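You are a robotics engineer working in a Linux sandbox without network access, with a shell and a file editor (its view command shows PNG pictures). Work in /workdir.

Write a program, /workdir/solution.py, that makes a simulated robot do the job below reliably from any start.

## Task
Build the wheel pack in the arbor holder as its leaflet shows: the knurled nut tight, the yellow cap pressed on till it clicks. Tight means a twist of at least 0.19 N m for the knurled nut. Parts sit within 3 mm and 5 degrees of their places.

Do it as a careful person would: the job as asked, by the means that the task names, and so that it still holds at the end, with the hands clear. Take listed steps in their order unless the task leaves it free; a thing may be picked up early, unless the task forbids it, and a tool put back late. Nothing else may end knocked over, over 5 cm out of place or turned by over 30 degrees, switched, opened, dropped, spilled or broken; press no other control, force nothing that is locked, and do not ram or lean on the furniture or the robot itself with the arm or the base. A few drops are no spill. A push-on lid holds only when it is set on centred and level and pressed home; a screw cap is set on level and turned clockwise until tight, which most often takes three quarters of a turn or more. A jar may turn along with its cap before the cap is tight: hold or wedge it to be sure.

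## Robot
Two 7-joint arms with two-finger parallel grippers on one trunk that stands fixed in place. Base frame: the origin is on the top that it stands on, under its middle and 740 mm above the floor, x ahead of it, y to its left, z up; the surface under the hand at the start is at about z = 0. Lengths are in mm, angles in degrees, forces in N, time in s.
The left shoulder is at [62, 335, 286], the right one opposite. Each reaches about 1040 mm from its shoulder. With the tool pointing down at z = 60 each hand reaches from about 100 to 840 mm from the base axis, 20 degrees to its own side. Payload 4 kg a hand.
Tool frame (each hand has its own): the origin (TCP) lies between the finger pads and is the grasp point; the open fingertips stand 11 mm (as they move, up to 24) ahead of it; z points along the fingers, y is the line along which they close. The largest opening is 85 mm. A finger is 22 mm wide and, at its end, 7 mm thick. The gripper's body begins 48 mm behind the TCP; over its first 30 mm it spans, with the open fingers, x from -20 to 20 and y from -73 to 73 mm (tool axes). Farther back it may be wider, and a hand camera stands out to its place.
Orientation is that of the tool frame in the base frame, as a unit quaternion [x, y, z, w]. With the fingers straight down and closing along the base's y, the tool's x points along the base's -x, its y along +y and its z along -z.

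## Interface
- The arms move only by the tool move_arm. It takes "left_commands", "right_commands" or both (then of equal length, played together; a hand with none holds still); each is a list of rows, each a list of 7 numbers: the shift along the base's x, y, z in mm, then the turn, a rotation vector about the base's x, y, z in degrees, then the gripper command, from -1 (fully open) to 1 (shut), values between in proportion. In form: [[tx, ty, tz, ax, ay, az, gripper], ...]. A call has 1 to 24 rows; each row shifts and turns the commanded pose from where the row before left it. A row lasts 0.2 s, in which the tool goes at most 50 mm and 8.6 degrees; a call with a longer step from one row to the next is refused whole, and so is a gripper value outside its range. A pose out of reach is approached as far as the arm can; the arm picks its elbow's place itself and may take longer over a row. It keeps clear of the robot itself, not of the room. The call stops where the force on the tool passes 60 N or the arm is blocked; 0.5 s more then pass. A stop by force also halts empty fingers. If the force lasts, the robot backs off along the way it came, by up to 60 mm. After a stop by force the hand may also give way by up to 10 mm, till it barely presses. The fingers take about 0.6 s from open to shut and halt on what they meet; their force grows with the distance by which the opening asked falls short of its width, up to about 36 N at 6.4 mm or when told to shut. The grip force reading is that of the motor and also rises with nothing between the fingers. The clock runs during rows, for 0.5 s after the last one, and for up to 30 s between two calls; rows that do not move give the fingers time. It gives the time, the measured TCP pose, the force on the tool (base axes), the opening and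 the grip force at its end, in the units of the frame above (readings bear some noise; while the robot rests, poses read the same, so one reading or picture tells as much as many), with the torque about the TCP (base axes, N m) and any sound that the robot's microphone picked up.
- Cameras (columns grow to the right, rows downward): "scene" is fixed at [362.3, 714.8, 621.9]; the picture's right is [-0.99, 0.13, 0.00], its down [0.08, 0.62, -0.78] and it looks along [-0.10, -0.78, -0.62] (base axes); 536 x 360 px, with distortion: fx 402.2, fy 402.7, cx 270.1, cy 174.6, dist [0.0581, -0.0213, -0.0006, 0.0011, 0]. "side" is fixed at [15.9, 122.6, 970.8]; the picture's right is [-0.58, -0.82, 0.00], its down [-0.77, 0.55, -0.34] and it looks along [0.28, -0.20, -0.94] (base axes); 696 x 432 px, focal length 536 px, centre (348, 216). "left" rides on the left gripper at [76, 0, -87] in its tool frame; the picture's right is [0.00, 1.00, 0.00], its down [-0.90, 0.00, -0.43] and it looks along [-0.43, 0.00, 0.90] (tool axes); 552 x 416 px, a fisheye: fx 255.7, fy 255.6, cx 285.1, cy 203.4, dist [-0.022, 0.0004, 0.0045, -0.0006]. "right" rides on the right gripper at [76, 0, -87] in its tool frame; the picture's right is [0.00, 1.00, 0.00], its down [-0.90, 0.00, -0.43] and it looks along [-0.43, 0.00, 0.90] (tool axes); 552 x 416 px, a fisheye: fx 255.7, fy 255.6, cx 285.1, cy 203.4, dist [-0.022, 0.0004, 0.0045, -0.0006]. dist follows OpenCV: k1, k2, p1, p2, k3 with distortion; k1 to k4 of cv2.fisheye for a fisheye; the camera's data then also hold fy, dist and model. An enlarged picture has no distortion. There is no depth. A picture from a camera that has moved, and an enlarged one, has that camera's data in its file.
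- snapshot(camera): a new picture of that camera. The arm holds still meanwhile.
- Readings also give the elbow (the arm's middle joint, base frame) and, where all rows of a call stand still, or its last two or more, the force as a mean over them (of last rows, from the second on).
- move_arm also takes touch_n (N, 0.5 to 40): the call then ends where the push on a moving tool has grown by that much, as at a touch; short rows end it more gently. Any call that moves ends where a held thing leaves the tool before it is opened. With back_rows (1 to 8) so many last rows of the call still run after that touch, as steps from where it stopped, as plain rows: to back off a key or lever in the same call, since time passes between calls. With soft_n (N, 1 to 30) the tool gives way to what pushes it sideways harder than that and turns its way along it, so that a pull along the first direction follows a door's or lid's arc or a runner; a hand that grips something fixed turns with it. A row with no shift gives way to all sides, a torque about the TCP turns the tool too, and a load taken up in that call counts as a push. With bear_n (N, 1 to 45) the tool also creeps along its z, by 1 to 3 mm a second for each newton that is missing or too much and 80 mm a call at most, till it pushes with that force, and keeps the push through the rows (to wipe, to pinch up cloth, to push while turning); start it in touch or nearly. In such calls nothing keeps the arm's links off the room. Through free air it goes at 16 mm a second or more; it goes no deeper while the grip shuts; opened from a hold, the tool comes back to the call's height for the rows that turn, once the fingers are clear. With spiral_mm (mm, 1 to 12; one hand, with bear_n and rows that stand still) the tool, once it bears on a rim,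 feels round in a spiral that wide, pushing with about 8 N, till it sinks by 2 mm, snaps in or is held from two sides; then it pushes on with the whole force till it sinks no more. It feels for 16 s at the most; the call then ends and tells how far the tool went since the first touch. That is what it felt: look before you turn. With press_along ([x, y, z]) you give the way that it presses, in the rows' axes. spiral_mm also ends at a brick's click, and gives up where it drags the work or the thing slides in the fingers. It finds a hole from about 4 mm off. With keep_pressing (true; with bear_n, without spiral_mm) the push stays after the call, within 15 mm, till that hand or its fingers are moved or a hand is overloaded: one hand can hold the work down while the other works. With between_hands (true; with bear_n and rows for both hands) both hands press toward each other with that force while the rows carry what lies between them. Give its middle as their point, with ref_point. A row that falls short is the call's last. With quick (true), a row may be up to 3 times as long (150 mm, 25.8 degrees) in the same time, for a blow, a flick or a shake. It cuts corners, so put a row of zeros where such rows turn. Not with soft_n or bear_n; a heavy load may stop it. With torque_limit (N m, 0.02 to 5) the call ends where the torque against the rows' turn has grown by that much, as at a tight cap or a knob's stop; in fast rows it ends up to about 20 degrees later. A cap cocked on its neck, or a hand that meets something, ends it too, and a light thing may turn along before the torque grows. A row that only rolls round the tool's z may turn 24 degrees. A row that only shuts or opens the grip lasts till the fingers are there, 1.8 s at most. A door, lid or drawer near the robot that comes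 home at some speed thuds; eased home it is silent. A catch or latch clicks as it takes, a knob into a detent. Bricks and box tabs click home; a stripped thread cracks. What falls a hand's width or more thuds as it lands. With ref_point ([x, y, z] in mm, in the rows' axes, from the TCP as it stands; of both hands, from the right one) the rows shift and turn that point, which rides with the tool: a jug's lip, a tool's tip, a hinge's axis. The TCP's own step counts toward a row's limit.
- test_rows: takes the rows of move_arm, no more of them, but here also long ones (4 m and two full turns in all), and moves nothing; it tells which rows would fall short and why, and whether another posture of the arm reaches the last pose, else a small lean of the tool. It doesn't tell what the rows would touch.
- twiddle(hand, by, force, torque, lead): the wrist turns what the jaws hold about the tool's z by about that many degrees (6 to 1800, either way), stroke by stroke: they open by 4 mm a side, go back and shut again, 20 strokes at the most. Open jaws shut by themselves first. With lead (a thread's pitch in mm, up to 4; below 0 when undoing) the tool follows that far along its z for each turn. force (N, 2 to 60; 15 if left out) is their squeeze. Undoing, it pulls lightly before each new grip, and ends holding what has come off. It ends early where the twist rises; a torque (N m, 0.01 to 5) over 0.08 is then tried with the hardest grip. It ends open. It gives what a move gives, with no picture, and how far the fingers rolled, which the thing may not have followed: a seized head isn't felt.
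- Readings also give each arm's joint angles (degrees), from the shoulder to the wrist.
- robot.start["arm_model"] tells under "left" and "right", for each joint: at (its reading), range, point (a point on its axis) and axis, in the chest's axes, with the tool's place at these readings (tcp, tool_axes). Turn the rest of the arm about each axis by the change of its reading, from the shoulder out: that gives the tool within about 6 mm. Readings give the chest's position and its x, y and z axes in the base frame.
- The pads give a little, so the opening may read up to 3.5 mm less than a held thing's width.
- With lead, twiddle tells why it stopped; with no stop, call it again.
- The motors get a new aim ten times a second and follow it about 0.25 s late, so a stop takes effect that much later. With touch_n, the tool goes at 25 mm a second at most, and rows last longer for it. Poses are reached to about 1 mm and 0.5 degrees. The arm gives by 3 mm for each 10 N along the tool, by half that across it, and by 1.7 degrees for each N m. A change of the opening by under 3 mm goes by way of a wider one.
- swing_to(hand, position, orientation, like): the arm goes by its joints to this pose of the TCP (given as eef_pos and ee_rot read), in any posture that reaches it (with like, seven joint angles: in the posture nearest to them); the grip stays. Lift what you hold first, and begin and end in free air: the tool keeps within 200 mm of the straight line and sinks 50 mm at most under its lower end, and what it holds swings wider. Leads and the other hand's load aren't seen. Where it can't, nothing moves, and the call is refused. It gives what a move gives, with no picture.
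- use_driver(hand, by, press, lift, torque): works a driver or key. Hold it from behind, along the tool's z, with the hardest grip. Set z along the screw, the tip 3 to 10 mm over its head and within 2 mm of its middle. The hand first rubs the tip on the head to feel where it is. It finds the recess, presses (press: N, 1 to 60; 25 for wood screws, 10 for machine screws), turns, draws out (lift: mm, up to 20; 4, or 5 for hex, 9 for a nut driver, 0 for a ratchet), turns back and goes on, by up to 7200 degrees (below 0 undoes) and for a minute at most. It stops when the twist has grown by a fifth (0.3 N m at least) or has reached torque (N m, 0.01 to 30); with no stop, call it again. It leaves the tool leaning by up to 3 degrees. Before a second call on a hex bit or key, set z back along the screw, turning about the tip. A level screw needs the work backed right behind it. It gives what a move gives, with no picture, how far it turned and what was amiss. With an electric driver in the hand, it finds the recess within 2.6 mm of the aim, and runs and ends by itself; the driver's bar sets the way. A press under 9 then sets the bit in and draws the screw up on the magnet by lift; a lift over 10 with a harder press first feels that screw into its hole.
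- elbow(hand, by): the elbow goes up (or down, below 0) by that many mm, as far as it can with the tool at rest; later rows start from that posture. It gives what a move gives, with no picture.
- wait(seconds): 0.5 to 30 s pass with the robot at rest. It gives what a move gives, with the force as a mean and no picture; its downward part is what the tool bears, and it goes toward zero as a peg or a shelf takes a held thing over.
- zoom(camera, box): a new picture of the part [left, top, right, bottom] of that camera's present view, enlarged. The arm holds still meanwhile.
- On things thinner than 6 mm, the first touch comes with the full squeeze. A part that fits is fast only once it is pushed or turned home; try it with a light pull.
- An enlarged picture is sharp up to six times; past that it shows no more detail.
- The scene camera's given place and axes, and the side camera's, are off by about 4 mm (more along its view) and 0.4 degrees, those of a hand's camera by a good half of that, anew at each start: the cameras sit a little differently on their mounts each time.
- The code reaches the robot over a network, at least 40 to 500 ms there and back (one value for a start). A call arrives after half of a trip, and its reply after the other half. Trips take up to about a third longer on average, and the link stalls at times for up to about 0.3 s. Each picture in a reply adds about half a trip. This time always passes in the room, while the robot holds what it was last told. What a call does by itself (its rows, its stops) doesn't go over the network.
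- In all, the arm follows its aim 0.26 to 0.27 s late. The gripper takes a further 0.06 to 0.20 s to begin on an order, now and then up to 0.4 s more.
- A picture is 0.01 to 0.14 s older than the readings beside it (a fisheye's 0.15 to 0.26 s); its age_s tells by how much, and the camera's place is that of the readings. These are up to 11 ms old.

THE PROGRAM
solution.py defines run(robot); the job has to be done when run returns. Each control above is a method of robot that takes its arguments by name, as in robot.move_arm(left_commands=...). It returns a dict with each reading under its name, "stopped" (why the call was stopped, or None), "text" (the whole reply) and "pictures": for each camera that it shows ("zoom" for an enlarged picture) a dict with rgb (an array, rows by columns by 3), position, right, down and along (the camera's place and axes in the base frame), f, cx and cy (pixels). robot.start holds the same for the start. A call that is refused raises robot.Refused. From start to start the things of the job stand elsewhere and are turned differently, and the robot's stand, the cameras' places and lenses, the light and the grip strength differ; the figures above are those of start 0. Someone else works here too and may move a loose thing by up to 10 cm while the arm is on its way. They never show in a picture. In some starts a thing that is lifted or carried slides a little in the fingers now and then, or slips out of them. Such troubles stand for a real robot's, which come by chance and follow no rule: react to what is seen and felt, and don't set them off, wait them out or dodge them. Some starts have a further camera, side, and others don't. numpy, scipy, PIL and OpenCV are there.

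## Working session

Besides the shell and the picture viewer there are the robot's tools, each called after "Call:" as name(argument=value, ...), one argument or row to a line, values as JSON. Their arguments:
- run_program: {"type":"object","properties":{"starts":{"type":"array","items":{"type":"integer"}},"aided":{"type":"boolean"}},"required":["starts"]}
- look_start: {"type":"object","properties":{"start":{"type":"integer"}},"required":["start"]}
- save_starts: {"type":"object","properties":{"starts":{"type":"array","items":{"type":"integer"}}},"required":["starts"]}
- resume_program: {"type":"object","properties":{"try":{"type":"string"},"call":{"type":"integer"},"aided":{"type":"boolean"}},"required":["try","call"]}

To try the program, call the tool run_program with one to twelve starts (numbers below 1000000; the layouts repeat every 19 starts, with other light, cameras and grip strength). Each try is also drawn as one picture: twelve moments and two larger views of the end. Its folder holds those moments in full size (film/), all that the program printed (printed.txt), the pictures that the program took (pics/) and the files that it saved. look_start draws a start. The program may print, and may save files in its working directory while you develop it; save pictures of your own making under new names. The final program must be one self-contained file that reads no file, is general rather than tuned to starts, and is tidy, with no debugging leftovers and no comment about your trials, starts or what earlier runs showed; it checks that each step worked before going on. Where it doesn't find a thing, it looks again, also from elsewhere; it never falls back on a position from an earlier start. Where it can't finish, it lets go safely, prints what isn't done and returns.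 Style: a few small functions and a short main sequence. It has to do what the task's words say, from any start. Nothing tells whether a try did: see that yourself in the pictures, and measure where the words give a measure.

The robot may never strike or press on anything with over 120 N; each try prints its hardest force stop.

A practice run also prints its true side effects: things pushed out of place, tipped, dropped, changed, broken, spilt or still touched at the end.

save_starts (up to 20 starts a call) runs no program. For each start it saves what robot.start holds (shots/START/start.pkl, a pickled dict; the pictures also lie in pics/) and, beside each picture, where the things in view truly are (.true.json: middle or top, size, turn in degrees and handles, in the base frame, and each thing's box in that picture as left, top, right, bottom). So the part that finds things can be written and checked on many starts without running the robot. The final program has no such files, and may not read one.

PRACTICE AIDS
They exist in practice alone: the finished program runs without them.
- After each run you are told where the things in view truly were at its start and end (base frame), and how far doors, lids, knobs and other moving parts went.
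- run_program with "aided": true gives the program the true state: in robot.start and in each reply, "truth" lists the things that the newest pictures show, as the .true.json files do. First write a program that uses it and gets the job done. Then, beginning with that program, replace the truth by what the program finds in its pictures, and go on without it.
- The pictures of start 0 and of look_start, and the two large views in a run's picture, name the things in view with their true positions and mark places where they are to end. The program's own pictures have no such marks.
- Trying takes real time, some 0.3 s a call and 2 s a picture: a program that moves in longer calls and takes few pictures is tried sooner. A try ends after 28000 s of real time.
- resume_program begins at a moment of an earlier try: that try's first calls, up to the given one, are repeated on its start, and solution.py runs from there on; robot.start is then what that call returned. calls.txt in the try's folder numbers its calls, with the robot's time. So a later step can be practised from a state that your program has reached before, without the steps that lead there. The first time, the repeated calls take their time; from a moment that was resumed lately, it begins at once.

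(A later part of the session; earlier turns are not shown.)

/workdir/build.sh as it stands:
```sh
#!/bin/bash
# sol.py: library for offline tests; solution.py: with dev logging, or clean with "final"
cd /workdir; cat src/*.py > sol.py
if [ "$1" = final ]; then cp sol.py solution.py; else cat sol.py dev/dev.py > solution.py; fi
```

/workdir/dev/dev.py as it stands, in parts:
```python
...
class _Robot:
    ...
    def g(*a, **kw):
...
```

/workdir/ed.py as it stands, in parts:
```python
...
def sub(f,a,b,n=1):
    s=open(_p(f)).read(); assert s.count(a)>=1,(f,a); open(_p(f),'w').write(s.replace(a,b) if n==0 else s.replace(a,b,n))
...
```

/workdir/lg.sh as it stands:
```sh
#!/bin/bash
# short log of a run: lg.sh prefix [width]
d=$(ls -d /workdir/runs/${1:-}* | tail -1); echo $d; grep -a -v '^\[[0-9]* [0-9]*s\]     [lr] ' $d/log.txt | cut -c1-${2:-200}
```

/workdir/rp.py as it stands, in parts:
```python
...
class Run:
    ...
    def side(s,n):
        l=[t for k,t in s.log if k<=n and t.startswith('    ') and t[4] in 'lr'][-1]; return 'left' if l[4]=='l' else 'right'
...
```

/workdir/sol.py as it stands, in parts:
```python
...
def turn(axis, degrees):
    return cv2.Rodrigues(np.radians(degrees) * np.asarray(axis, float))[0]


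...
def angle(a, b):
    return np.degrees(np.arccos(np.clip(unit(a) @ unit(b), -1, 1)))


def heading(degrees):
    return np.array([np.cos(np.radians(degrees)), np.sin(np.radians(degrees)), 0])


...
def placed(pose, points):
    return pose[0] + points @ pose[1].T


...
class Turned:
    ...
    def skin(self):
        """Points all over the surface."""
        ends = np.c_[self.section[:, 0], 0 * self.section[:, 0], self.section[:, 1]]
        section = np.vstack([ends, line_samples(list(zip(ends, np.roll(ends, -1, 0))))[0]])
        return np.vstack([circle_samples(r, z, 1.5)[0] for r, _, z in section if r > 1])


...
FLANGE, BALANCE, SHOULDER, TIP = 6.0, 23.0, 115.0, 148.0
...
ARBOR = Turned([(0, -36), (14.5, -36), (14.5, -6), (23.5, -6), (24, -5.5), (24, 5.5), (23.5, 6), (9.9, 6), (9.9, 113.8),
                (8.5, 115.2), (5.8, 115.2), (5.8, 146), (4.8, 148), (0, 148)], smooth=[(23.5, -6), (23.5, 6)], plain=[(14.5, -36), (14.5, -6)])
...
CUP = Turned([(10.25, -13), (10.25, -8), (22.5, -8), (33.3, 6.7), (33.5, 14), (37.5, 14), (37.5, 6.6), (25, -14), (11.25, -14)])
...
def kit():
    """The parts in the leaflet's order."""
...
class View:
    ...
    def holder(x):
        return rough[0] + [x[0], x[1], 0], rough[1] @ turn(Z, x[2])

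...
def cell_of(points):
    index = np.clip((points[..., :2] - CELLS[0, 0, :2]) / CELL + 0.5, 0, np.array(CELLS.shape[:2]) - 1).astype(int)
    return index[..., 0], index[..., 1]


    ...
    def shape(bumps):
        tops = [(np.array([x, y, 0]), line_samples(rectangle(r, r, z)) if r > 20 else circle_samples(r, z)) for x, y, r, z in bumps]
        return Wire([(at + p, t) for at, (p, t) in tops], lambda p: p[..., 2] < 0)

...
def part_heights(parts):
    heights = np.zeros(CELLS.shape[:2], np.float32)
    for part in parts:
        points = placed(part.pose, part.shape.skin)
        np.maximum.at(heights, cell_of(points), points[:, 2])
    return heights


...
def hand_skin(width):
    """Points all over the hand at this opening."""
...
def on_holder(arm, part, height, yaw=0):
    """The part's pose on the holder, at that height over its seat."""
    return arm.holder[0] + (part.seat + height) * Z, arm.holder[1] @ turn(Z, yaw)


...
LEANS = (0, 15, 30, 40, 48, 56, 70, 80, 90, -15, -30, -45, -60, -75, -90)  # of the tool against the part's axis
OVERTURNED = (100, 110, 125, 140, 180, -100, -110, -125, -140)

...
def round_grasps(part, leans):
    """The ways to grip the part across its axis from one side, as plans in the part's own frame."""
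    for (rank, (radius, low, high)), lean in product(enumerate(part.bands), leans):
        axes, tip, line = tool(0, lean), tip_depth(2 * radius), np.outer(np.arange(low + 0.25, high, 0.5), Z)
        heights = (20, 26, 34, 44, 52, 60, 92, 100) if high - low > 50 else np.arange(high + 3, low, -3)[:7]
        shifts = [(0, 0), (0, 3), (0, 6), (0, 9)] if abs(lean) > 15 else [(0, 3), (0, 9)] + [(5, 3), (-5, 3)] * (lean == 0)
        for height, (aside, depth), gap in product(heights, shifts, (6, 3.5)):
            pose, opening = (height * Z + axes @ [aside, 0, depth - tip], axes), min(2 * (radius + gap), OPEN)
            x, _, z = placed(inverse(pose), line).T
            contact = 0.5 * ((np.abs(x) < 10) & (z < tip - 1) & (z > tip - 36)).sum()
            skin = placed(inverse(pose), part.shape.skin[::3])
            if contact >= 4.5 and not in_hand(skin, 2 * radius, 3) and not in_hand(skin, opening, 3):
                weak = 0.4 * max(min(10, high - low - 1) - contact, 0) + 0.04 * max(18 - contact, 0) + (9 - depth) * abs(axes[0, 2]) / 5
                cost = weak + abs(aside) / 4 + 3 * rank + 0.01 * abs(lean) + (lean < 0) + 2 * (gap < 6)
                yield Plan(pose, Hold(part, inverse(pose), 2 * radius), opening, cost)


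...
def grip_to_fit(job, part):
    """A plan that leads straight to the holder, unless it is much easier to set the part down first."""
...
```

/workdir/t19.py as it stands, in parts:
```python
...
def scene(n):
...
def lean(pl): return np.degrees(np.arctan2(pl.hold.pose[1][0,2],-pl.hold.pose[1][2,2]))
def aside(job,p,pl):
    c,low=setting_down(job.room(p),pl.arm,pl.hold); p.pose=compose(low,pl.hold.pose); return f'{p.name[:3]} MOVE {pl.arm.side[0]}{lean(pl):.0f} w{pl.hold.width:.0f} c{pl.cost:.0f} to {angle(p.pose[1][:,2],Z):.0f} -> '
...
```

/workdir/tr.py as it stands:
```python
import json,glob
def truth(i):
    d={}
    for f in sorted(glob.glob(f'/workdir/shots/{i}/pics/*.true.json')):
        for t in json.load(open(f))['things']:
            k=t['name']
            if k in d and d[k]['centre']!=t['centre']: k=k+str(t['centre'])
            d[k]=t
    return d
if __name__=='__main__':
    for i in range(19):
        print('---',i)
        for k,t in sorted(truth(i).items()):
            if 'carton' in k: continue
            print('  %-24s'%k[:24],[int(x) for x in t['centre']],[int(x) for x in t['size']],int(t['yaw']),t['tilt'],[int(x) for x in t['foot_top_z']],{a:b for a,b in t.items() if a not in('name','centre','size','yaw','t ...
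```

```bash
cd /workdir; ./lg.sh 023_start55 220 | sed -n '/===== fit cup/,$p'; ls runs/023_start55/*.jpg | tail -5; ls runs/023_start55/*.pkl | tail -30; ./lg.sh 023_start40 220 | sed -n '/===== fit yellow/,$p'; grep -a -B12 -A3 'met something beside' runs/023_start38/log.txt | cut -c1-220 | head -40
```

```text
[348 772s] ===== fit cup wheel real 1196s mem 509
[348 772s] plan cup wheel right cost 0.4 lean -0 tcp [ 0.   0.  19.8] open 85.0 z [   1.   -1. -100.] x [ 80. -60.   1.] 0.5s
[349 774s] route 2 1.0s
[352 778s] route 2 2.3s
[355 783s] inspect cup wheel 0.83 0.83 [ 450.3 -163.4   37.8] tilt 0.5 yaw 87.6 TRUE [451.0, -164.0, 38.0] 0 7.0
[355 783s] plan cup wheel right cost 0.4 lean -0 tcp [ 0.   0.  19.8] open 85.0 z [  -1.   -0. -100.] x [99. 13. -1.] 3.0s
[365 810s] gripped hover score 0.72 shift [-0.2  0.4  0. ]
[369 816s] measure_hold FAILED the cup wheel slipped out
[369 816s] pick FAILED the cup wheel slipped out
[369 816s] fit FAILED the cup wheel slipped out
[370 818s] ===== fit cup wheel real 1258s mem 509
[370 818s] relocate cup wheel [ 450.4 -162.3  229.8]
[397 848s] find cup wheel 0.64 [ 434.9 -295.    14.5] tilt 178.4 yaw 8.8 TRUE [435.0, -295.0, 14.0] 180 65.0 20s
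[397 848s] plan None 0.3s
[397 848s] plan None 3.3s
[404 879s] inspect cup wheel 0.59 0.59 [ 435.3 -294.4   14.2] tilt 179.3 yaw 12.1 TRUE [435.0, -295.0, 14.0] 180 65.0
[404 879s] plan None 0.3s
[404 879s] plan None 1.9s
[404 879s] pick FAILED there is no room to grip the cup wheel
[404 879s] fit FAILED there is no room to grip the cup wheel
[404 879s] ===== fit cup wheel real 1363s mem 509
[404 879s] relocate cup wheel None
[487 991s] find cup wheel 0.65 [ 434.7 -295.    14.3] tilt 178.2 yaw 16.7 TRUE [435.0, -295.0, 14.0] 180 65.0 700s
[487 991s] find brass bush 0.69 [344.7 327.6  25.4] tilt 0.5 yaw 70.1 TRUE [345.0, 328.0, 26.0] 0 89.0 2s
[487 991s] find yellow cap 0.65 [ 199.1 -151.4    9.5] tilt 1.7 yaw 87.1 TRUE [199.0, -151.0, 9.0] 0 23.0 1s
[487 991s] find knurled nut 0.74 [239.9  25.8   8. ] tilt 2.0 yaw 0.4 TRUE [240.0, 26.0, 8.0] 0 79.0 6s
runs/023_start55/fit_045.jpg
runs/023_start55/fit_046.jpg
runs/023_start55/fit_047.jpg
runs/023_start55/fit_048.jpg
runs/023_start55/map_86.jpg
runs/023_start55/lens.pkl
runs/023_start55/state_109.pkl
runs/023_start55/state_113.pkl
runs/023_start55/state_127.pkl
runs/023_start55/state_136.pkl
runs/023_start55/state_150.pkl
runs/023_start55/state_154.pkl
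runs/023_start55/state_177.pkl
runs/023_start55/state_186.pkl
runs/023_start55/state_202.pkl
runs/023_start55/state_206.pkl
runs/023_start55/state_224.pkl
runs/023_start55/state_231.pkl
runs/023_start55/state_244.pkl
runs/023_start55/state_248.pkl
runs/023_start55/state_268.pkl
runs/023_start55/state_275.pkl
runs/023_start55/state_288.pkl
runs/023_start55/state_292.pkl
runs/023_start55/state_305.pkl
runs/023_start55/state_315.pkl
runs/023_start55/state_329.pkl
runs/023_start55/state_333.pkl
runs/023_start55/state_348.pkl
runs/023_start55/state_355.pkl
runs/023_start55/state_370.pkl
runs/023_start55/state_404.pkl
runs/023_start55/state_86.pkl
runs/023_start55/state_95.pkl
[473 1232s] ===== fit yellow cap real 2241s mem 506
[473 1232s] plan None 0.2s
[473 1232s] plan yellow cap right cost 10.2 lean 140 tcp [-13.8  -0.  -19.4] open 31.0 z [-50.  36. -79.] x [ 69. -39. -62.] 3.6s
[480 1251s] inspect yellow cap 0.67 0.67 [ 364.9 -116.6    9.9] tilt 179.5 yaw 79.5 TRUE [364.0, -116.0, 9.0] 180 83.0
[480 1251s] plan None 0.2s
[480 1251s] plan yellow cap left cost 9.2 lean 140 tcp [-13.8  -0.  -19.4] open 31.0 z [ 64.  10. -76.] x [-75. -13. -65.] 4.1s
[492 1290s] gripped hover score 0.69 shift [-2.6  0.4  0. ]
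[496 1297s] hold [ 2.4  0.  24.2] axis [64.3  0.  76.6] score 0.50 change 0.5 [ 362.  -116.1  247.8] tilt 179.6 yaw 9.5 TRUE [364.0, -116.0, 247.0] 179 83.0
[496 1297s] fit FAILED the yellow cap needs another grip
[496 1297s] set_down yellow cap
[503 1331s] ===== fit yellow cap real 2344s mem 506
[503 1331s] plan yellow cap left cost 3.2 lean 90 tcp [-15.5  -0.    3. ] open 31.0 z [   1.   -1. -100.] x [  0. 100.  -1.] 0.7s
[510 1344s] inspect yellow cap 0.69 0.69 [474.6 256.8   9.6] tilt 89.9 yaw 89.8 TRUE [474.0, 257.0, 10.0] 90 0.0
[510 1344s] plan yellow cap left cost 4.6 lean -90 tcp [21.5  0.   3. ] open 31.0 z [-14.   0. -99.] x [  -1. -100.   -0.] 1.0s
[520 1381s] gripped hover score 0.73 shift [-0.1 -0.2  0. ]
[524 1388s] hold [ 1.9 -0.  20.6] axis [-100.   -0.   -0.] score 0.69 change 0.9 [475.  256.8 248.5] tilt 89.8 yaw 87.9 TRUE [475.0, 257.0, 249.0] 90 89.0
[524 1388s] bring_over FAILED the yellow cap needs another grip
[524 1388s] insert FAILED the yellow cap needs another grip
[524 1388s] fit FAILED the yellow cap needs another grip
[524 1388s] set_down yellow cap
[529 1411s] ===== fit yellow cap real 2420s mem 506
[529 1411s] plan yellow cap left cost 3.8 lean 90 tcp [-18.5  -0.    3. ] open 31.0 z [   0.    0. -100.] x [ -0. 100.   0.] 0.9s
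[536 1424s] inspect yellow cap 0.70 0.70 [469.2  85.1   9.8] tilt 88.6 yaw 4.3 TRUE [468.0, 86.0, 10.0] 90 0.0
[536 1424s] plan yellow cap left cost 3.8 lean 90 tcp [-18.5  -0.    3. ] open 31.0 z [  -0.    2. -100.] x [ -0. 100.   2.] 0.8s
[547 1466s] gripped hover score 0.71 shift [-0.6  0.7  0. ]
[551 1473s] hold [-2.3 -0.  19. ] axis [100.   0.  -0.] score 0.60 change 0.3 [468.1  85.8 250.2] tilt 88.7 yaw 69.5 TRUE [468.0, 86.0, 250.0] 90 89.0
[556 1486s] hold [-2.2 -0.  19. ] axis [100.  -0.   0.] score 0.58 change 0.2 [366.4 -10.  224.3] tilt 0.2 yaw 15.1 TRUE [366.0, -10.0, 224.0] 1 28.0
[556 1486s] over; low [347.4 -15.4 207.2]
[561 1496s] slid, short 5.9
[572 1521s] seat True 0.81 0.81 [-0.4  0.3 -2. ] [365.3 -10.2 203. ] tilt 0.0 yaw 0.0 TRUE [365.0, -10.0, 204.0] 0 28.0
[572 1521s] ===== press yellow cap real 2544s mem 506
[589 1557s] seat True 0.83 0.83 [-0.4  0.2 -1.2] [365.3 -10.2 202.8] tilt 0.0 yaw 0.0 TRUE [365.0, -10.0, 204.0] 0 28.0
[590 1562s] {'swing_to': [133, 429.2000000000001], 'wait': [108, 128.10000000000002], 'zoom': [108, 185.0], 'move_arm': [238, 647.7999999999996], 'twiddle': [3, 729.6]} 189.293226261
[373 777s]     r swing   [137.5, 153.6, 239.6] F [-0.3, -0.5, 0.0] M [-0.01, -0.03, -0.02] w 84.9 [ 85  16  -2 106  18  39 -40]  
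[376 781s]     r swing   [234.4, 248.5, 264.4] F [-0.7, 0.6, 1.0] M [-0.07, -0.02, 0.03] w 84.9 [ 75  34  -1  67   5  67 -72]  
[377 784s]     r swing   [313.9, 279.3, 274.0] F [0.2, -0.4, -0.4] M [0.0, -0.01, 0.0] w 84.9 [  64   54    2   28   -9   96 -104]  
[379 785s] inspect red spacer 0.82 0.12 [246.9 351.2  16.4] tilt 31.6 yaw 30.1 TRUE [247.0, 352.0, 16.0] 31 14.0
[379 785s] plan red spacer right cost 1.2 lean 40 tcp [-9.4 -0.   8.2] open 44 z [  1.  15. -99.] x [ 7. 99. 15.] 0.7s
[380 788s]     r move_ 3x[0. 0. 0. 0. 0. 0.]  [313.7, 279.4, 274.2] F [0.8, -0.6, 0.1] M [0.01, 0.0, 0.03] w 44.9   
[381 795s]     r swing   [246.0, 341.6, 263.0] F [-0.1, -0.7, -1.8] M [0.0, 0.0, 0.01] w 44.9 [73 54 -2 29  0 88 12]  
[382 803s]     r move_ 7x[   0.1    0.  -195.1   -0.1   -0.3   -0.1]  [245.0, 341.3, 67.3] F [-0.4, 0.6, -0.3] M [-0.01, 0.01, -0.02] w 44.9   
[383 804s]     r move_ 1x[ 1.1  0.3  0.6  0.3  0.1 -0. ]  [245.9, 342.0, 67.6] F [0.6, -0.9, 0.1] M [-0.01, 0.01, 0.02] w 44.9   
[386 807s]     r move_ 6x[  0.5   2.2 -14.6  -0.3   0.1  -0. ]  [247.9, 343.3, 54.0] F [0.4, -0.5, 0.6] M [0.04, -0.01, -0.01] w 44.9   
[387 809s]     r move_ 6x[ -1.5   2.7 -13.8   0.3   0.1  -0. ]  [246.9, 346.5, 40.6] F [0.5, -0.5, 0.0] M [-0.02, 0.04, -0.01] w 44.9   
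[388 811s]     r move_ 5x[ -0.3   1.2 -12.3  -0.1  -0.3   0.4]  [246.4, 346.8, 35.1] F [-1.0, -1.5, 1.2] M [-0.03, -0.05, -0.02] w 44.9  STOP stopped in row 5 (right hand): the force on the tool changed by as much as was
[388 811s] grip FAILED the hand met something beside the red spacer
[388 811s] pick FAILED the hand met something beside the red spacer
[388 811s] fit FAILED the hand met something beside the red spacer
[389 815s]     r move_ 16x[  0.    0.  227.9   0.    0.    0. ]  [245.3, 347.3, 262.7] F [-0.7, 0.7, 0.0] M [-0.02, 0.0, -0.02] w 44.9   
[389 815s] ===== fit red spacer real 1259s mem 516
[389 815s] plan red spacer right cost 1.6 lean 48 tcp [-10.9  -0.   18.8] open 44 z [  2.  28. -96.] x [ 7. 96. 28.] 1.0s
```

```bash
cd /workdir && cat rp.py t45.py t19.py
```

```text
# offline access to a run's zoom pictures: Run(dir).view(call), .tool(call), .lines(regex)
import types,re,glob,json,pickle,os,numpy as np,cv2
from PIL import Image
from sol import *
import sol
from dat import draw
np.set_printoptions(suppress=True,precision=1,linewidth=220)
def arr(s): return np.array([float(x) for x in re.findall(r'-?\d+\.?\d*',s)])
class Run:
    def __init__(s,d):
        s.d=d=glob.glob(f'/workdir/runs/{d}*')[0]; s.name=os.path.basename(d)
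        calls=[int(l.split()[0]) for l in open(d+'/calls.txt') if l.split()[-1]=='zoom']
        fs=sorted(glob.glob(d+'/pics/*zoom.png'),key=lambda f:int(os.path.basename(f).split('_')[0]))
        s.log=[(int(m[1]),m[2]) for m in (re.match(r'\[(\d+) \d+s\] (.*)',l) for l in open(d+'/log.txt',errors='ignore')) if m]
        for k,t in s.log:
            if 'REFUSED' in t: calls=[c+(c>=k) for c in calls]
        s.file=dict(zip(calls[-len(fs):],fs)) if len(fs)<=len(calls) else None
        s.lens=pickle.load(open(d+'/lens.pkl','rb')); s.white={k:white_of(v) for k,v in s.lens.items()}
        sts=sorted(glob.glob(d+'/state_*.pkl'),key=lambda f:int(f.split('_')[-1][:-4])); s.states={int(f.split('_')[-1][:-4]):f for f in sts}
        st=pickle.load(open(sts[0],'rb')); s.arm={a['side']:a for a in st['arms']}; s.holder=st['holder']; s.cam={}
        moves={k:t for k,t in s.log if t.startswith('    ') and t[4] in 'lr'}; ks=np.array(sorted(moves)); D={'left':[],'right':[]}
        for c in sorted(s.file)[:200]:
            t=moves[ks[ks<c].max()]; eef=arr(re.search(r'\[([-\d.]+, [-\d.]+, [-\d.]+)\] F',t)[1]); h='left' if t[4]=='l' else 'right'
            cam=camera_of(json.load(open(s.file[c][:-3]+'json'))); D[h].append(cam[0]-eef-cam[1]@s.arm[h]['camera'][1].T@CAMERA)
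        for h,a in s.arm.items(): s.cam[h]=types.SimpleNamespace(white=s.white[h],mount=a['mount'],offset=np.mean(D[h],0),camera=(CAMERA,a['camera'][1]))
    def side(s,n):
        l=[t for k,t in s.log if k<=n and t.startswith('    ') and t[4] in 'lr'][-1]; return 'left' if l[4]=='l' else 'right'
    def pic(s,n):
        f=s.file[n]; p=json.load(open(f[:-3]+'json')); p['rgb']=np.array(Image.open(f).convert('RGB')); return p
    def view(s,n):
        h=s.side(n); v=View(s.pic(n),s.cam[h]); v.n=n; return v
    def before(s,n,k): return [s.view(c) for c in sorted(c for c in s.file if c<=n)[-k:]]
    def tool(s,n): return compose(s.view(n).given,inverse(s.cam[s.side(n)].camera))
    def lines(s,rx): return [(k,t) for k,t in s.log if re.match(rx,t)]
    def state(s,n): return pickle.load(open(s.states[max(k for k in s.states if k<=n)],'rb'))
    def survey(s,n):
        # the overview pictures that precede call n
        cs=sorted(c for c in s.file if c<=n); out=[]
        for c in cs[::-1]:
            if json.load(open(s.file[c][:-3]+'json'))['f']>600 or (out and any(c<=k<out[-1] and not t.startswith('    ') for k,t in s.log)): break
            out.append(c)
        return [s.view(c) for c in out[::-1]]
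def true_of(t):
    m=re.search(r'TRUE \[(.*?)\] (\d+) ([\d.]+)',t); return (arr(m[1]),float(m[2]),float(m[3])) if m else None
def tiles(ims,cols,out='/tmp/a.png'):
    ims=list(ims); ims+=[0*ims[0]]*(-len(ims)%cols); Image.fromarray(np.vstack([np.hstack(ims[i:i+cols]) for i in range(0,len(ims),cols)])).save(out)
from t19 import *
for n in map(int,sys.argv[1:]):
  for case in range(3):
    job=scene(n); o=f'{n%19:2d} '
    for p in job.parts[:8]: p.pose=on_holder(job.arms[0],p,0); p.fitted=True
    p=job.parts[8]; spot=job.room(p).free_spots[case]; p.pose=flipped((spot+8*Z,np.eye(3))); o+=f'{spot[:2]} '
    for k in range(4):
        pl=grip_to_fit(job,p)
        if pl is None: o+='NONE'; break
        if pl.direct: o+=f'fit {pl.arm.side[0]}{lean(pl):.0f} c{pl.cost:.0f} open {pl.opening}'; break
        o+=aside(job,p,pl)
    print(o,flush=True)
# offline planner test on data/scene_N.pkl
from sol import *
import pickle,time,sys,types
from tr import truth
np.set_printoptions(suppress=True,precision=1,linewidth=200)
TN={'arbor':'wheel arbor','wide wheel':'wide grinding wheel','narrow wheel':'narrow grinding wheel','cup wheel':'cup grinding wheel','yellow cap':'thread cap'}
def scene(n):
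    S=pickle.load(open(f'data/scene_{n}.pkl','rb')); st=pickle.load(open(f'shots/{n%19}/start.pkl','rb'))
    job=Job(types.SimpleNamespace(start=st)); job.holder=S['holder']; job.ground=job.heights=S['H'].astype(np.float32); T=truth(n%19)
    for a in job.arms: a.holder=job.holder
    for p,pose in zip(job.parts,S['poses']):
        t=T.get(TN.get(p.name,p.name)); p.pose=pose
        if t and p.name!='arbor' and (pose is None or np.linalg.norm(pose[0]-t['centre'])>9): p.pose=np.array(t['centre'],float),turn(Y,t['tilt'])
        if p.name=='arbor' and t['tilt']==0: p.pose=pose[0],turn(Z,t['yaw'])
    return job
def lean(pl): return np.degrees(np.arctan2(pl.hold.pose[1][0,2],-pl.hold.pose[1][2,2]))
def aside(job,p,pl):
    c,low=setting_down(job.room(p),pl.arm,pl.hold); p.pose=compose(low,pl.hold.pose); return f'{p.name[:3]} MOVE {pl.arm.side[0]}{lean(pl):.0f} w{pl.hold.width:.0f} c{pl.cost:.0f} to {angle(p.pose[1][:,2],Z):.0f} -> '
if __name__=='__main__':
  for n in map(int,sys.argv[1:]):
    job=scene(n); o=f'{n%19:2d} '; t0=time.time(); tm=0
    for p in job.parts:
        for q in job.parts[2:] if len(job.stack)<2 else []:
            if walled_in(job,q): pl=grip_to_move(job,q); o+=aside(job,q,pl) if pl else q.name+' STUCK '
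        for k in range(3):
            t=time.time(); pl=grip_to_fit(job,p); tm=max(tm,time.time()-t)
            if pl is None: o+=f'{p.name[:3]} NONE | '; break
            c,low=fitting(job.room(p,*job.stack),job.stack,pl.arm,pl.hold)
            if pl.direct:
                o+=f'{p.name[:3]} {pl.arm.side[0]}{lean(pl):.0f} c{pl.cost:.0f} f{compose(low,pl.hold.pose)[0][2]-p.seat:.0f} | '; job.arms.sort(key=lambda a:a is not pl.arm); break
            o+=aside(job,p,pl)
        p.pose=on_holder(job.arms[0],p,0); p.fitted=True
    print(o,f'{time.time()-t0:.0f}s max {tm:.0f}s',flush=True)
```

```bash
cd /workdir && python - <<'E'
from PIL import Image
a=Image.open('runs/023_start55/map_86.jpg'); print(a.size)
ims=[Image.open(f'runs/023_start55/fit_0{k}.jpg') for k in (47,48)]
o=Image.new('RGB',(730+360,720)); o.paste(a,(0,0)); o.paste(ims[0],(730,0)); o.paste(ims[1],(730,360)); o.save('/tmp/a.png')
E
```

```text
(730, 680)
```

View /tmp/a.png

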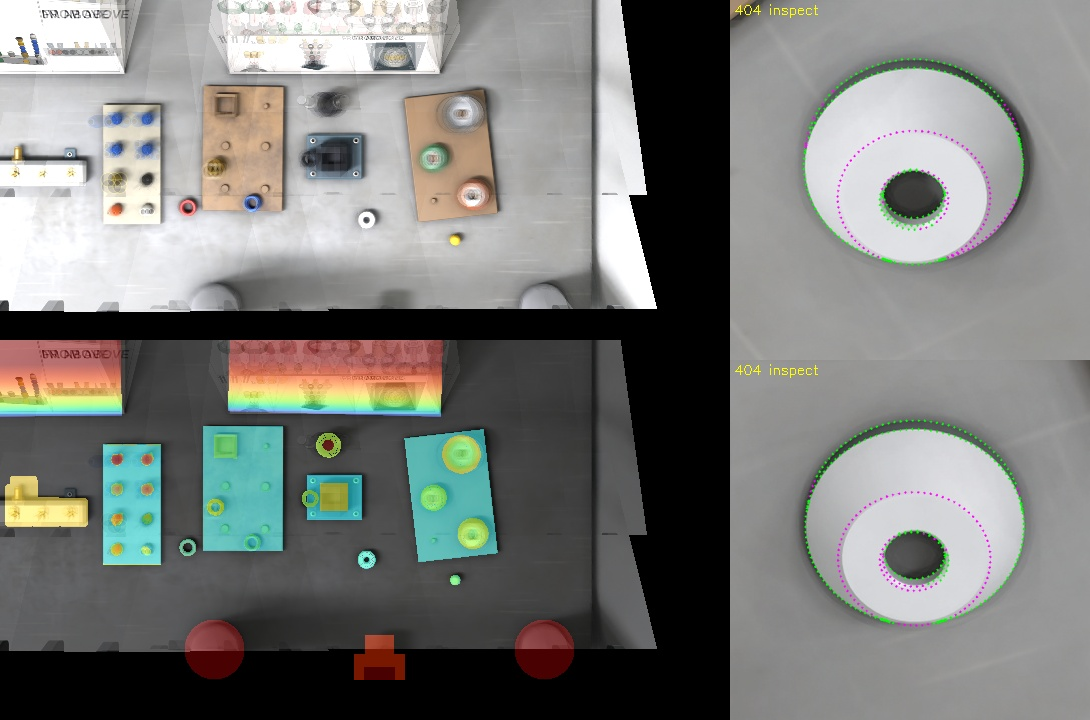

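```bash
cd /workdir && cat > t46.py <<'E'
# offline: drop part k somewhere, see whether the planner gets it to the holder.  t46.py first last [part index]
from t19 import *
from scipy.optimize import minimize
def settle(job,p,xy,axes):
    H=np.maximum(job.heights,part_heights(q for q in job.known if q is not p)); skin=p.shape.skin[::3]
    com=(BALANCE if p.shape is ARBOR else -2.5 if p.shape is CUP else 0)*Z
    def pose(x):
        a=turn([x[0],x[1],0],1)@axes; pts=np.r_[xy[:2],0]+(skin-com)@a.T; z=(H[cell_of(pts)]-pts[:,2]).max(); return np.r_[xy[:2],z]-a@com,a,z
    x=np.zeros(2); z=pose(x)[2]
    for step in (4,2,1,.4):
        for _ in range(60):
            c=[x+step*heading(h)[:2] for h in range(0,360,30)]; zs=[pose(k)[2] for k in c]
            if min(zs)>=z-1e-3: break
            x,z=c[int(np.argmin(zs))],min(zs)
    c,a,z=pose(x); pts=placed((c,a),skin); g=H[cell_of(pts)]; touch=pts[:,2]-g<0.6
    return (c,a),g[touch].max(),g[touch].min()
def noisy(rng,pose): return pose[0]+rng.normal(0,.45,3),turn(rng.normal(0,.6,3),1)@pose[1]
def case(i,k=None):
    rng=np.random.default_rng(i); n=rng.choice([19,21,22,23]+list(range(25,38))); k=i%10 if k is None else k; job=scene(n); p=job.parts[k]
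    for q in job.parts[:k]: q.pose=on_holder(job.arms[0],q,0); q.fitted=True
    home=p.pose[0] if rng.random()<.6 else job.holder[0]
    for _ in range(200):
        xy=home+rng.normal(0,75,3); axes=Rotation.random(random_state=rng).as_matrix()
        if 20<p.shape.radius and p.shape is not ARBOR: axes=turn(rng.normal(0,20,3),1)@turn(Y,180*(rng.random()<.5))
        pose,hi,lo=settle(job,p,xy,axes)
        if hi<30 and (hi<13 or hi-lo>5) and job.heights[cell_of(xy)]<30 and part_heights(q for q in job.known if q is not p)[cell_of(xy)]==0: break
    p.pose=pose; return rng,n,job,p,hi,lo
def chain(rng,job,p):
    o=''
    for _ in range(5):
        true=p.pose; p.pose=noisy(rng,true); pl=grip_to_fit(job,p)
        if pl is None: p.pose=true; return o+'NONE'
        p.tried.append(pl)
        if pl.direct: return o+f'fit {pl.arm.side[0]}{lean(pl):.0f} c{pl.cost:.0f}'
        o+=aside(job,p,pl); p.pose=settle(job,p,placed(p.pose,(BALANCE if p.shape is ARBOR else 0)*Z),p.pose[1])[0]; o+=f'({angle(p.pose[1][:,2],Z):.0f}) '
    return o+'LOOP'
if __name__=='__main__':
  for i in eval(sys.argv[1]):
    rng,n,job,p,hi,lo=case(i,int(sys.argv[2]) if len(sys.argv)>2 else None); t=time.time()
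    o=f'{i:3d} L{n%19:<2d} {p.name:13s} at {p.pose[0].round()} off {(p.pose[0]-job.holder[0])[:2].round()} tilt {angle(p.pose[1][:,2],Z):.0f} on {lo:.0f}/{hi:.0f}: '
    print(o+chain(rng,job,p),f'{time.time()-t:.0f}s',flush=True)
E
export OMP_NUM_THREADS=1 OPENBLAS_NUM_THREADS=1; (timeout 560 python t46.py 'range(0,100)' > /tmp/d1.txt 2>&1 &) ; timeout 560 python t46.py 'range(100,200)' > /tmp/d2.txt 2>&1; sleep 5; cat /tmp/d1.txt /tmp/d2.txt | wc -l; cat /tmp/d1.txt /tmp/d2.txt | grep 'NONE\|LOOP\|rror' | sort -k3,4
```

```text
200
 56 L8  cup wheel     at [ 326. -275.   14.] off [ -40. -364.] tilt 180 on 0/0: NONE 3s
126 L7  cup wheel     at [315. 165.  27.] off [-49. 174.] tilt 178 on 12/12: NONE 3s
 14 L3  narrow wheel  at [ 159. -416.    4.] off [-156. -356.] tilt 0 on 0/0: NONE 5s
 46 L10 cup wheel     at [381. -76.  26.] off [  67. -166.] tilt 180 on 12/12: NONE 3s
 76 L11 cup wheel     at [436.  27.  29.] off [72. 38.] tilt 154 on 0/29: NONE 3s
146 L16 cup wheel     at [ 339. -255.   14.] off [ -25. -345.] tilt 180 on 0/0: NONE 3s
156 L18 cup wheel     at [ 383. -350.   14.] off [  19. -341.] tilt 180 on 0/0: NONE 3s
166 L17 cup wheel     at [ 546. -193.   14.] off [ 181. -284.] tilt 180 on 0/0: NONE 3s
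```

```bash
cd /workdir && cat /tmp/d1.txt /tmp/d2.txt | grep 'cup\|narrow\|arbor\|wide' | sort -k3,4 | cut -c1-200; cat /tmp/d1.txt /tmp/d2.txt | grep -v 'cup\|narrow\|arbor\|wide' | grep 'MOVE' | sort -k3,4 | cut -c1-200
```

```text
 30 L2  arbor         at [218. 236.  52.] off [-148.  245.] tilt 104 on 12/28: fit l56 c3 2s
 60 L3  arbor         at [302.  24.  25.] off [-13.  84.] tilt 92 on 12/12: fit l56 c4 2s
120 L7  arbor         at [523. 311.  25.] off [159. 321.] tilt 82 on 0/26: fit l40 c3 2s
160 L2  arbor         at [222. 240.  52.] off [-144.  249.] tilt 109 on 0/28: fit l-60 c4 2s
180 L6  arbor         at [298. -48.  38.] off [-66.  62.] tilt 35 on 0/12: fit l40 c1 2s
190 L7  arbor         at [448. 299.  24.] off [ 84. 309.] tilt 92 on 0/12: fit l80 c7 2s
  6 L9  cup wheel     at [ 412. -260.   35.] off [  48. -250.] tilt 23 on 12/29: fit l-0 c1 1s
 36 L8  cup wheel     at [ 385. -193.   36.] off [  19. -281.] tilt 28 on 12/29: fit l30 c1 0s
 56 L8  cup wheel     at [ 326. -275.   14.] off [ -40. -364.] tilt 180 on 0/0: NONE 3s
116 L6  cup wheel     at [ 436. -235.   26.] off [  72. -126.] tilt 0 on 12/12: fit l15 c1 1s
126 L7  cup wheel     at [315. 165.  27.] off [-49. 174.] tilt 178 on 12/12: NONE 3s
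176 L4  cup wheel     at [ 342. -290.   29.] off [ -23. -279.] tilt 153 on 0/0: cup MOVE r125 w75 c8 to 90 -> (0) fit l-0 c1 5s
186 L0  cup wheel     at [431. 126.  16.] off [115.  85.] tilt 6 on 0/17: fit l-0 c1 0s
196 L6  cup wheel     at [ 551. -386.   14.] off [ 187. -277.] tilt 0 on 0/0: fit r30 c3 2s
 14 L3  narrow wheel  at [ 159. -416.    4.] off [-156. -356.] tilt 0 on 0/0: NONE 5s
 24 L8  narrow wheel  at [ 247. -113.   16.] off [-118. -201.] tilt 180 on 12/12: fit l-0 c5 2s
 34 L2  narrow wheel  at [312. -75.  11.] off [-54. -66.] tilt 18 on 0/15: fit l15 c1 0s
 54 L7  narrow wheel  at [ 225. -168.   16.] off [-139. -159.] tilt 180 on 12/12: fit l-0 c5 2s
 74 L4  narrow wheel  at [ 391. -118.   26.] off [  26. -107.] tilt 26 on 12/29: fit l40 c2 0s
 94 L0  narrow wheel  at [266.  55.  20.] off [-50.  13.] tilt 45 on 0/0: fit r30 c4 1s
114 L3  narrow wheel  at [ 210. -131.   10.] off [-105.  -70.] tilt 16 on 0/12: fit l15 c3 1s
144 L7  narrow wheel  at [269. -98.  16.] off [-95. -88.] tilt 176 on 12/12: fit l-0 c2 1s
154 L7  narrow wheel  at [ 378. -123.   13.] off [  14. -114.] tilt 23 on 0/12: fit l-15 c3 1s
174 L8  narrow wheel  at [306.  71.  11.] off [-59. -17.] tilt 162 on 0/12: fit r15 c5 2s
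184 L8  narrow wheel  at [ 340. -122.   27.] off [ -25. -210.] tilt 151 on 12/29: fit l30 c2 0s
 42 L2  wide wheel    at [ 390. -270.   28.] off [  24. -261.] tilt 20 on 12/12: fit r30 c5 3s
 62 L9  wide wheel    at [286. -15.   6.] off [-78.  -5.] tilt 0 on 0/0: fit l-0 c7 3s
 92 L9  wide wheel    at [ 126. -351.   30.] off [-238. -341.] tilt 90 on 0/0: fit r40 c5 2s
102 L9  wide wheel    at [ 299. -331.    6.] off [ -65. -321.] tilt 0 on 0/0: fit l15 c5 3s
112 L4  wide wheel    at [302. -80.  18.] off [-63. -70.] tilt 0 on 12/12: fit l30 c4 3s
142 L0  wide wheel    at [233. -55.  16.] off [-82. -96.] tilt 21 on 0/12: fit r30 c4 2s
172 L7  wide wheel    at [445. -63.   6.] off [ 81. -54.] tilt 0 on 0/0: fit l-0 c5 3s
  0 L16 arbor         at [328. 266.  37.] off [-36. 176.] tilt 98 on 12/12: fit l-75 c3 2s
 10 L15 arbor         at [458. 223.  50.] off [ 94. 233.] tilt 108 on 0/26: fit l80 c4 2s
 20 L17 arbor         at [463. 284.  50.] off [ 98. 193.] tilt 106 on 12/26: fit l56 c4 2s
 40 L11 arbor         at [321.  65.  24.] off [-43.  76.] tilt 97 on 0/0: fit l48 c5 2s
 50 L15 arbor         at [ 415. -136.   25.] off [  51. -126.] tilt 75 on 0/12: fit l48 c2 2s
 70 L12 arbor         at [424. -64.  30.] off [ 60. -55.] tilt 100 on 0/12: fit l-75 c6 2s
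 80 L17 arbor         at [423.  36.  32.] off [ 58. -55.] tilt 95 on 12/12: fit r-75 c4 2s
 90 L13 arbor         at [438. -68.  24.] off [123. -57.] tilt 97 on 0/0: fit l-60 c4 2s
100 L15 arbor         at [450. 300.  24.] off [ 86. 310.] tilt 95 on 0/12: arb MOVE l100 w20 c7 to 97 -> (97) fit r-75 c4 11s
110 L12 arbor         at [106.  82.  24.] off [-257.   92.] tilt 97 on 0/0: arb MOVE r100 w20 c7 to 97 -> (97) fit r-75 c4 10s
130 L14 arbor         at [176.   8.  24.] off [-138.   19.] tilt 97 on 0/0: fit r-75 c4 2s
140 L12 arbor         at [151. 103.  24.] off [-212.  112.] tilt 97 on 0/0: fit l56 c5 2s
150 L10 arbor         at [358. 192.  38.] off [ 44. 102.] tilt 98 on 12/29: arb MOVE r100 w48 c11 to 97 -> (97) arb MOVE r80 w20 c3 to 0 -> (0) fit l15 c1 21s
170 L15 arbor         at [291. 184.  36.] off [-73. 193.] tilt 97 on 12/12: fit l56 c3 2s
 16 L11 cup wheel     at [ 414. -209.   25.] off [  50. -199.] tilt 11 on 12/12: fit l15 c1 1s
 26 L16 cup wheel     at [454. -47.  22.] off [  90. -137.] tilt 18 on 12/12: fit l15 c1 0s
 46 L10 cup wheel     at [381. -76.  26.] off [  67. -166.] tilt 180 on 12/12: NONE 3s
 66 L18 cup wheel     at [306.  71.  18.] off [-58.  80.] tilt 9 on 0/12: fit l-0 c1 0s
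 76 L11 cup wheel     at [436.  27.  29.] off [72. 38.] tilt 154 on 0/29: NONE 3s
 86 L18 cup wheel     at [ 513. -185.   34.] off [ 149. -176.] tilt 167 on 12/28: cup MOVE l-140 w75 c11 to 90 -> (0) fit l-0 c1 3s
 96 L16 cup wheel     at [302. -47.  34.] off [ -62. -137.] tilt 159 on 12/29: cup MOVE l125 w75 c8 to 90 -> (0) fit l-0 c0 4s
106 L11 cup wheel     at [ 373. -300.   43.] off [  10. -289.] tilt 151 on 12/12: cup MOVE r125 w75 c6 to 90 -> (0) fit r-0 c1 5s
136 L18 cup wheel     at [ 552. -347.   14.] off [ 188. -338.] tilt 0 on 0/0: fit l40 c3 2s
146 L16 cup wheel     at [ 339. -255.   14.] off [ -25. -345.] tilt 180 on 0/0: NONE 3s
156 L18 cup wheel     at [ 383. -350.   14.] off [  19. -341.] tilt 180 on 0/0: NONE 3s
166 L17 cup wheel     at [ 546. -193.   14.] off [ 181. -284.] tilt 180 on 0/0: NONE 3s
  4 L14 narrow wheel  at [ 402. -149.   11.] off [  88. -138.] tilt 164 on 0/12: fit l15 c2 1s
 44 L13 narrow wheel  at [ 356. -112.    4.] off [  41. -102.] tilt 0 on 0/0: fit l-0 c5 2s
 64 L10 narrow wheel  at [212. -18.  16.] off [-102. -108.] tilt 17 on 12/12: fit r15 c3 1s
 84 L13 narrow wheel  at [137.  68.   4.] off [-178.   78.] tilt 180 on 0/0: fit r-0 c11 2s
104 L13 narrow wheel  at [268. -11.  24.] off [-47.  -1.] tilt 63 on 0/0: fit l48 c4 1s
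124 L16 narrow wheel  at [280.   1.  23.] off [-83. -89.] tilt 36 on 12/12: fit l30 c1 0s
134 L15 narrow wheel  at [ 302. -211.   33.] off [ -62. -201.] tilt 129 on 12/12: fit l48 c1 0s
164 L11 narrow wheel  at [ 155. -136.   11.] off [-209. -125.] tilt 164 on 0/12: fit l15 c2 1s
194 L17 narrow wheel  at [353. 153.  13.] off [-12.  63.] tilt 158 on 0/15: fit r15 c12 2s
  2 L16 wide wheel    at [ 182. -305.    6.] off [-182. -395.] tilt 180 on 0/0: fit l48 c7 3s
 12 L12 wide wheel    at [419.  45.  24.] off [56. 54.] tilt 158 on 12/26: fit l40 c2 1s
 22 L15 wide wheel    at [ 254. -124.   26.] off [-110. -114.] tilt 16 on 12/12: fit r-45 c4 3s
 32 L16 wide wheel    at [ 236. -154.   27.] off [-128. -244.] tilt 162 on 12/29: fit l30 c2 1s
 52 L18 wide wheel    at [ 181. -150.    6.] off [-183. -141.] tilt 0 on 0/0: fit l-0 c5 3s
 72 L18 wide wheel    at [ 347. -377.    6.] off [ -17. -367.] tilt 0 on 0/0: fit r-0 c7 4s
 82 L14 wide wheel    at [398. -84.   6.] off [ 83. -73.] tilt 0 on 0/0: fit l-0 c5 3s
122 L16 wide wheel    at [ 200. -285.    6.] off [-164. -374.] tilt 180 on 0/0: fit l-0 c5 3s
132 L16 wide wheel    at [239.  77.   6.] off [-125.  -12.] tilt 180 on 0/0: fit r-0 c6 4s
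152 L13 wide wheel    at [ 181. -241.   14.] off [-133. -231.] tilt 16 on 0/12: fit l40 c4 2s
162 L11 wide wheel    at [ 207. -328.    6.] off [-157. -317.] tilt 180 on 0/0: fit l15 c7 3s
182 L15 wide wheel    at [ 153. -303.   14.] off [-211. -294.] tilt 15 on 0/12: fit r48 c6 3s
192 L16 wide wheel    at [379. -26.  12.] off [  15. -115.] tilt 13 on 0/12: fit l40 c2 1s
 48 L3  knurled nut   at [188. 160.  15.] off [-128.  220.] tilt 153 on 0/12: knu MOVE l110 w34 c9 to 90 -> (90) fit l-90 c3 7s
108 L0  knurled nut   at [466. -48.  14.] off [151. -89.] tilt 157 on 0/2: knu MOVE l110 w34 c8 to 90 -> (90) fit l56 c4 8s
158 L9  knurled nut   at [256. -76.   8.] off [-108.  -65.] tilt 180 on 0/0: knu MOVE r140 w34 c12 to 90 -> (90) fit r70 c3 6s
 69 L0  yellow cap    at [ 424. -328.   11.] off [ 109. -369.] tilt 132 on 0/0: yel MOVE l125 w19 c8 to 90 -> (90) fit l-90 c6 6s
119 L9  yellow cap    at [302. -28.   9.] off [-62. -17.] tilt 91 on 0/0: yel MOVE l180 w18 c17 to 90 -> (90) fit l-90 c4 6s
 83 L14 black spacer  at [380.  30.  16.] off [65. 41.] tilt 90 on 0/0: bla MOVE l180 w24 c9 to 90 -> (90) fit l56 c3 10s
 58 L10 knurled nut   at [156. -15.   8.] off [-158. -105.] tilt 180 on 0/0: knu MOVE l-125 w34 c13 to 90 -> (90) fit l90 c4 7s
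109 L11 yellow cap    at [ 364. -106.    9.] off [  0. -95.] tilt 91 on 0/0: yel MOVE l-100 w19 c7 to 90 -> (91) fit l-90 c4 6s
169 L17 yellow cap    at [484. 170.   9.] off [119.  79.] tilt 91 on 0/0: yel MOVE l180 w18 c7 to 90 -> (90) fit r-90 c5 6s
179 L18 yellow cap    at [307.  -6.   9.] off [-57.   4.] tilt 180 on 0/0: yel MOVE r140 w19 c14 to 90 -> (90) fit r-90 c5 5s
```

```bash
cd /workdir && cat ed.py && python - <<'E'
from ed import *
sub('src/75_grips.py','''        for height, (aside, depth), gap in product(heights, shifts, (6, 3.5)):
''','''        spots = [(height, *shift) for height, shift in product(heights, shifts)]
        if high - low <= 8:  # of a thin rim that lies on the bench, only the pads' foremost corners get hold
            corner = 11 * np.sign(round(axes[2, 0], 3))
            spots += [(low + short, corner, 0) if abs(lean) < 90 else (high - short, -corner, 0) for short in (2, 3)]
        for (height, aside, depth), gap in product(spots, (6, 3.5)):
''')
sub('src/75_grips.py','if contact >= 4.5 and','if contact >= min(4.5, 0.4 * (high - low)) and')
sub('src/75_grips.py','OVERTURNED = (100, 110, 125, 140, 180, -100, -110, -125, -140)','OVERTURNED = (100, 110, 125, 140, 150, 180, -100, -110, -125, -140, -150)')
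E
./build.sh; export OMP_NUM_THREADS=1 OPENBLAS_NUM_THREADS=1; python - <<'E'
from sol import *
np.set_printoptions(suppress=True,precision=1)
p=kit()[6]
for lean in (0,15,-30,140,-140,150,180):
    print(lean,[(round(g.cost,1),round(placed(g.pose,hand_skin(75))[:,2].max() if abs(lean)>90 else placed(g.pose,hand_skin(75))[:,2].min(),1)) for g in round_grasps(p,[lean]) if g.cost<99][-4:])
E
(timeout 500 python t46.py '[56,126,14,46,76,146,156,166]' > /tmp/d1.txt 2>&1 &) ; timeout 500 python t46.py 'range(200,240)' 6 | grep -v 'tilt [0-9] \|tilt [0-9][0-9] '; cat /tmp/d1.txt
```

```text
def _p(f): return f if '/' in f else '/workdir/src/'+f
def sub(f,a,b,n=1):
    s=open(_p(f)).read(); assert s.count(a)>=1,(f,a); open(_p(f),'w').write(s.replace(a,b) if n==0 else s.replace(a,b,n))
def between(f,a,b,new):
    s=open(_p(f)).read(); i=s.index(a); j=s.index(b,i) if b else len(s); open(_p(f),'w').write(s[:i]+new+s[j:])
0 [(np.float64(1.3), np.float64(8.0)), (np.float64(3.3), np.float64(8.0)), (np.float64(1.8), np.float64(9.0)), (np.float64(3.8), np.float64(9.0))]
15 [(np.float64(0.9), np.float64(2.3)), (np.float64(2.9), np.float64(2.3)), (np.float64(0.6), np.float64(-3.5)), (np.float64(2.6), np.float64(-3.5))]
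-30 [(np.float64(1.7), np.float64(-5.3)), (np.float64(3.7), np.float64(-5.3)), (np.float64(6.7), np.float64(8.0)), (np.float64(8.7), np.float64(8.0))]
140 [(np.float64(6.8), np.float64(12.0)), (np.float64(8.8), np.float64(12.0)), (np.float64(7.3), np.float64(11.0)), (np.float64(9.3), np.float64(11.0))]
-140 [(np.float64(7.8), np.float64(12.0)), (np.float64(9.8), np.float64(12.0)), (np.float64(8.3), np.float64(11.0)), (np.float64(10.3), np.float64(11.0))]
150 [(np.float64(1.9), np.float64(21.3)), (np.float64(3.9), np.float64(21.3)), (np.float64(6.9), np.float64(12.0)), (np.float64(8.9), np.float64(12.0))]
180 [(np.float64(3.1), np.float64(12.0)), (np.float64(5.1), np.float64(12.0)), (np.float64(3.6), np.float64(11.0)), (np.float64(5.6), np.float64(11.0))]
201 L7  cup wheel     at [ 188. -297.   14.] off [-176. -287.] tilt 180 on 0/0: cup MOVE r140 w75 c14 to 90 -> (0) fit r-0 c1 5s
205 L11 cup wheel     at [ 477. -246.   14.] off [ 113. -235.] tilt 180 on 0/0: cup MOVE r140 w75 c14 to 90 -> (0) fit r-0 c1 5s
208 L17 cup wheel     at [261. 147.  14.] off [-104.   56.] tilt 180 on 0/0: cup MOVE l140 w75 c14 to 90 -> (0) fit l-0 c0 5s
209 L13 cup wheel     at [ 287. -287.   26.] off [ -28. -277.] tilt 180 on 12/12: cup MOVE l-140 w75 c15 to 90 -> (0) fit r-0 c1 5s
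218 L11 cup wheel     at [ 383. -280.   29.] off [  19. -269.] tilt 154 on 0/29: cup MOVE l140 w75 c10 to 90 -> (0) fit l15 c1 5s
219 L3  cup wheel     at [423. -30.  14.] off [107.  30.] tilt 180 on 0/0: cup MOVE r140 w75 c23 to 90 -> (0) fit r-0 c1 5s
221 L8  cup wheel     at [ 350. -207.   26.] off [ -15. -295.] tilt 180 on 12/12: cup MOVE r140 w75 c14 to 90 -> (0) fit r-0 c1 5s
222 L8  cup wheel     at [447. -29.  20.] off [  81. -117.] tilt 171 on 0/12: cup MOVE r150 w75 c10 to 90 -> (0) fit r-0 c1 5s
224 L16 cup wheel     at [ 316. -269.   14.] off [ -48. -358.] tilt 180 on 0/0: cup MOVE r140 w75 c13 to 90 -> (0) fit r-0 c1 5s
225 L16 cup wheel     at [ 246. -233.   14.] off [-118. -323.] tilt 180 on 0/0: cup MOVE r140 w75 c16 to 90 -> (0) fit r-0 c1 5s
227 L8  cup wheel     at [363. -62.  30.] off [  -2. -151.] tilt 153 on 0/29: cup MOVE r150 w75 c8 to 90 -> (0) fit r-0 c1 5s
229 L11 cup wheel     at [262.   5.  14.] off [-101.   16.] tilt 180 on 0/0: cup MOVE r140 w75 c16 to 90 -> (0) fit r-0 c1 5s
231 L4  cup wheel     at [146.  44.  14.] off [-219.   55.] tilt 180 on 0/0: cup MOVE r140 w75 c14 to 90 -> (0) fit l-0 c1 5s
233 L2  cup wheel     at [ 444. -399.   14.] off [  78. -390.] tilt 180 on 0/0: cup MOVE l140 w75 c13 to 90 -> (0) fit l-0 c0 5s
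234 L9  cup wheel     at [ 421. -174.   26.] off [  57. -164.] tilt 177 on 12/12: cup MOVE r140 w75 c13 to 90 -> (0) fit r-0 c1 6s
236 L11 cup wheel     at [ 357. -125.   14.] off [  -6. -114.] tilt 180 on 0/0: cup MOVE r140 w75 c15 to 90 -> (0) fit r-0 c1 5s
237 L15 cup wheel     at [ 436. -272.   14.] off [  72. -262.] tilt 180 on 0/0: cup MOVE l-140 w75 c17 to 90 -> (0) fit l-0 c1 5s
239 L16 cup wheel     at [ 506. -146.   39.] off [ 142. -236.] tilt 121 on 0/11: fit l-75 c4 1s
 56 L8  cup wheel     at [ 326. -275.   14.] off [ -40. -364.] tilt 180 on 0/0: cup MOVE r140 w75 c14 to 90 -> (0) fit r-0 c1 5s
126 L7  cup wheel     at [315. 165.  27.] off [-49. 174.] tilt 178 on 12/12: cup MOVE r140 w75 c14 to 90 -> (0) fit r-0 c1 5s
 14 L3  narrow wheel  at [ 159. -416.    4.] off [-156. -356.] tilt 0 on 0/0: fit r-45 c10 3s
 46 L10 cup wheel     at [381. -76.  26.] off [  67. -166.] tilt 180 on 12/12: cup MOVE r-140 w75 c22 to 90 -> (0) fit r-0 c1 5s
 76 L11 cup wheel     at [436.  27.  29.] off [72. 38.] tilt 154 on 0/29: cup MOVE r150 w75 c13 to 90 -> (0) fit r-0 c1 5s
146 L16 cup wheel     at [ 339. -255.   14.] off [ -25. -345.] tilt 180 on 0/0: cup MOVE r140 w75 c20 to 90 -> (0) fit r-0 c1 5s
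156 L18 cup wheel     at [ 383. -350.   14.] off [  19. -341.] tilt 180 on 0/0: cup MOVE r140 w75 c14 to 90 -> (0) fit r-0 c1 5s
166 L17 cup wheel     at [ 546. -193.   14.] off [ 181. -284.] tilt 180 on 0/0: cup MOVE l140 w75 c14 to 90 -> (0) fit l-0 c0 5s
```

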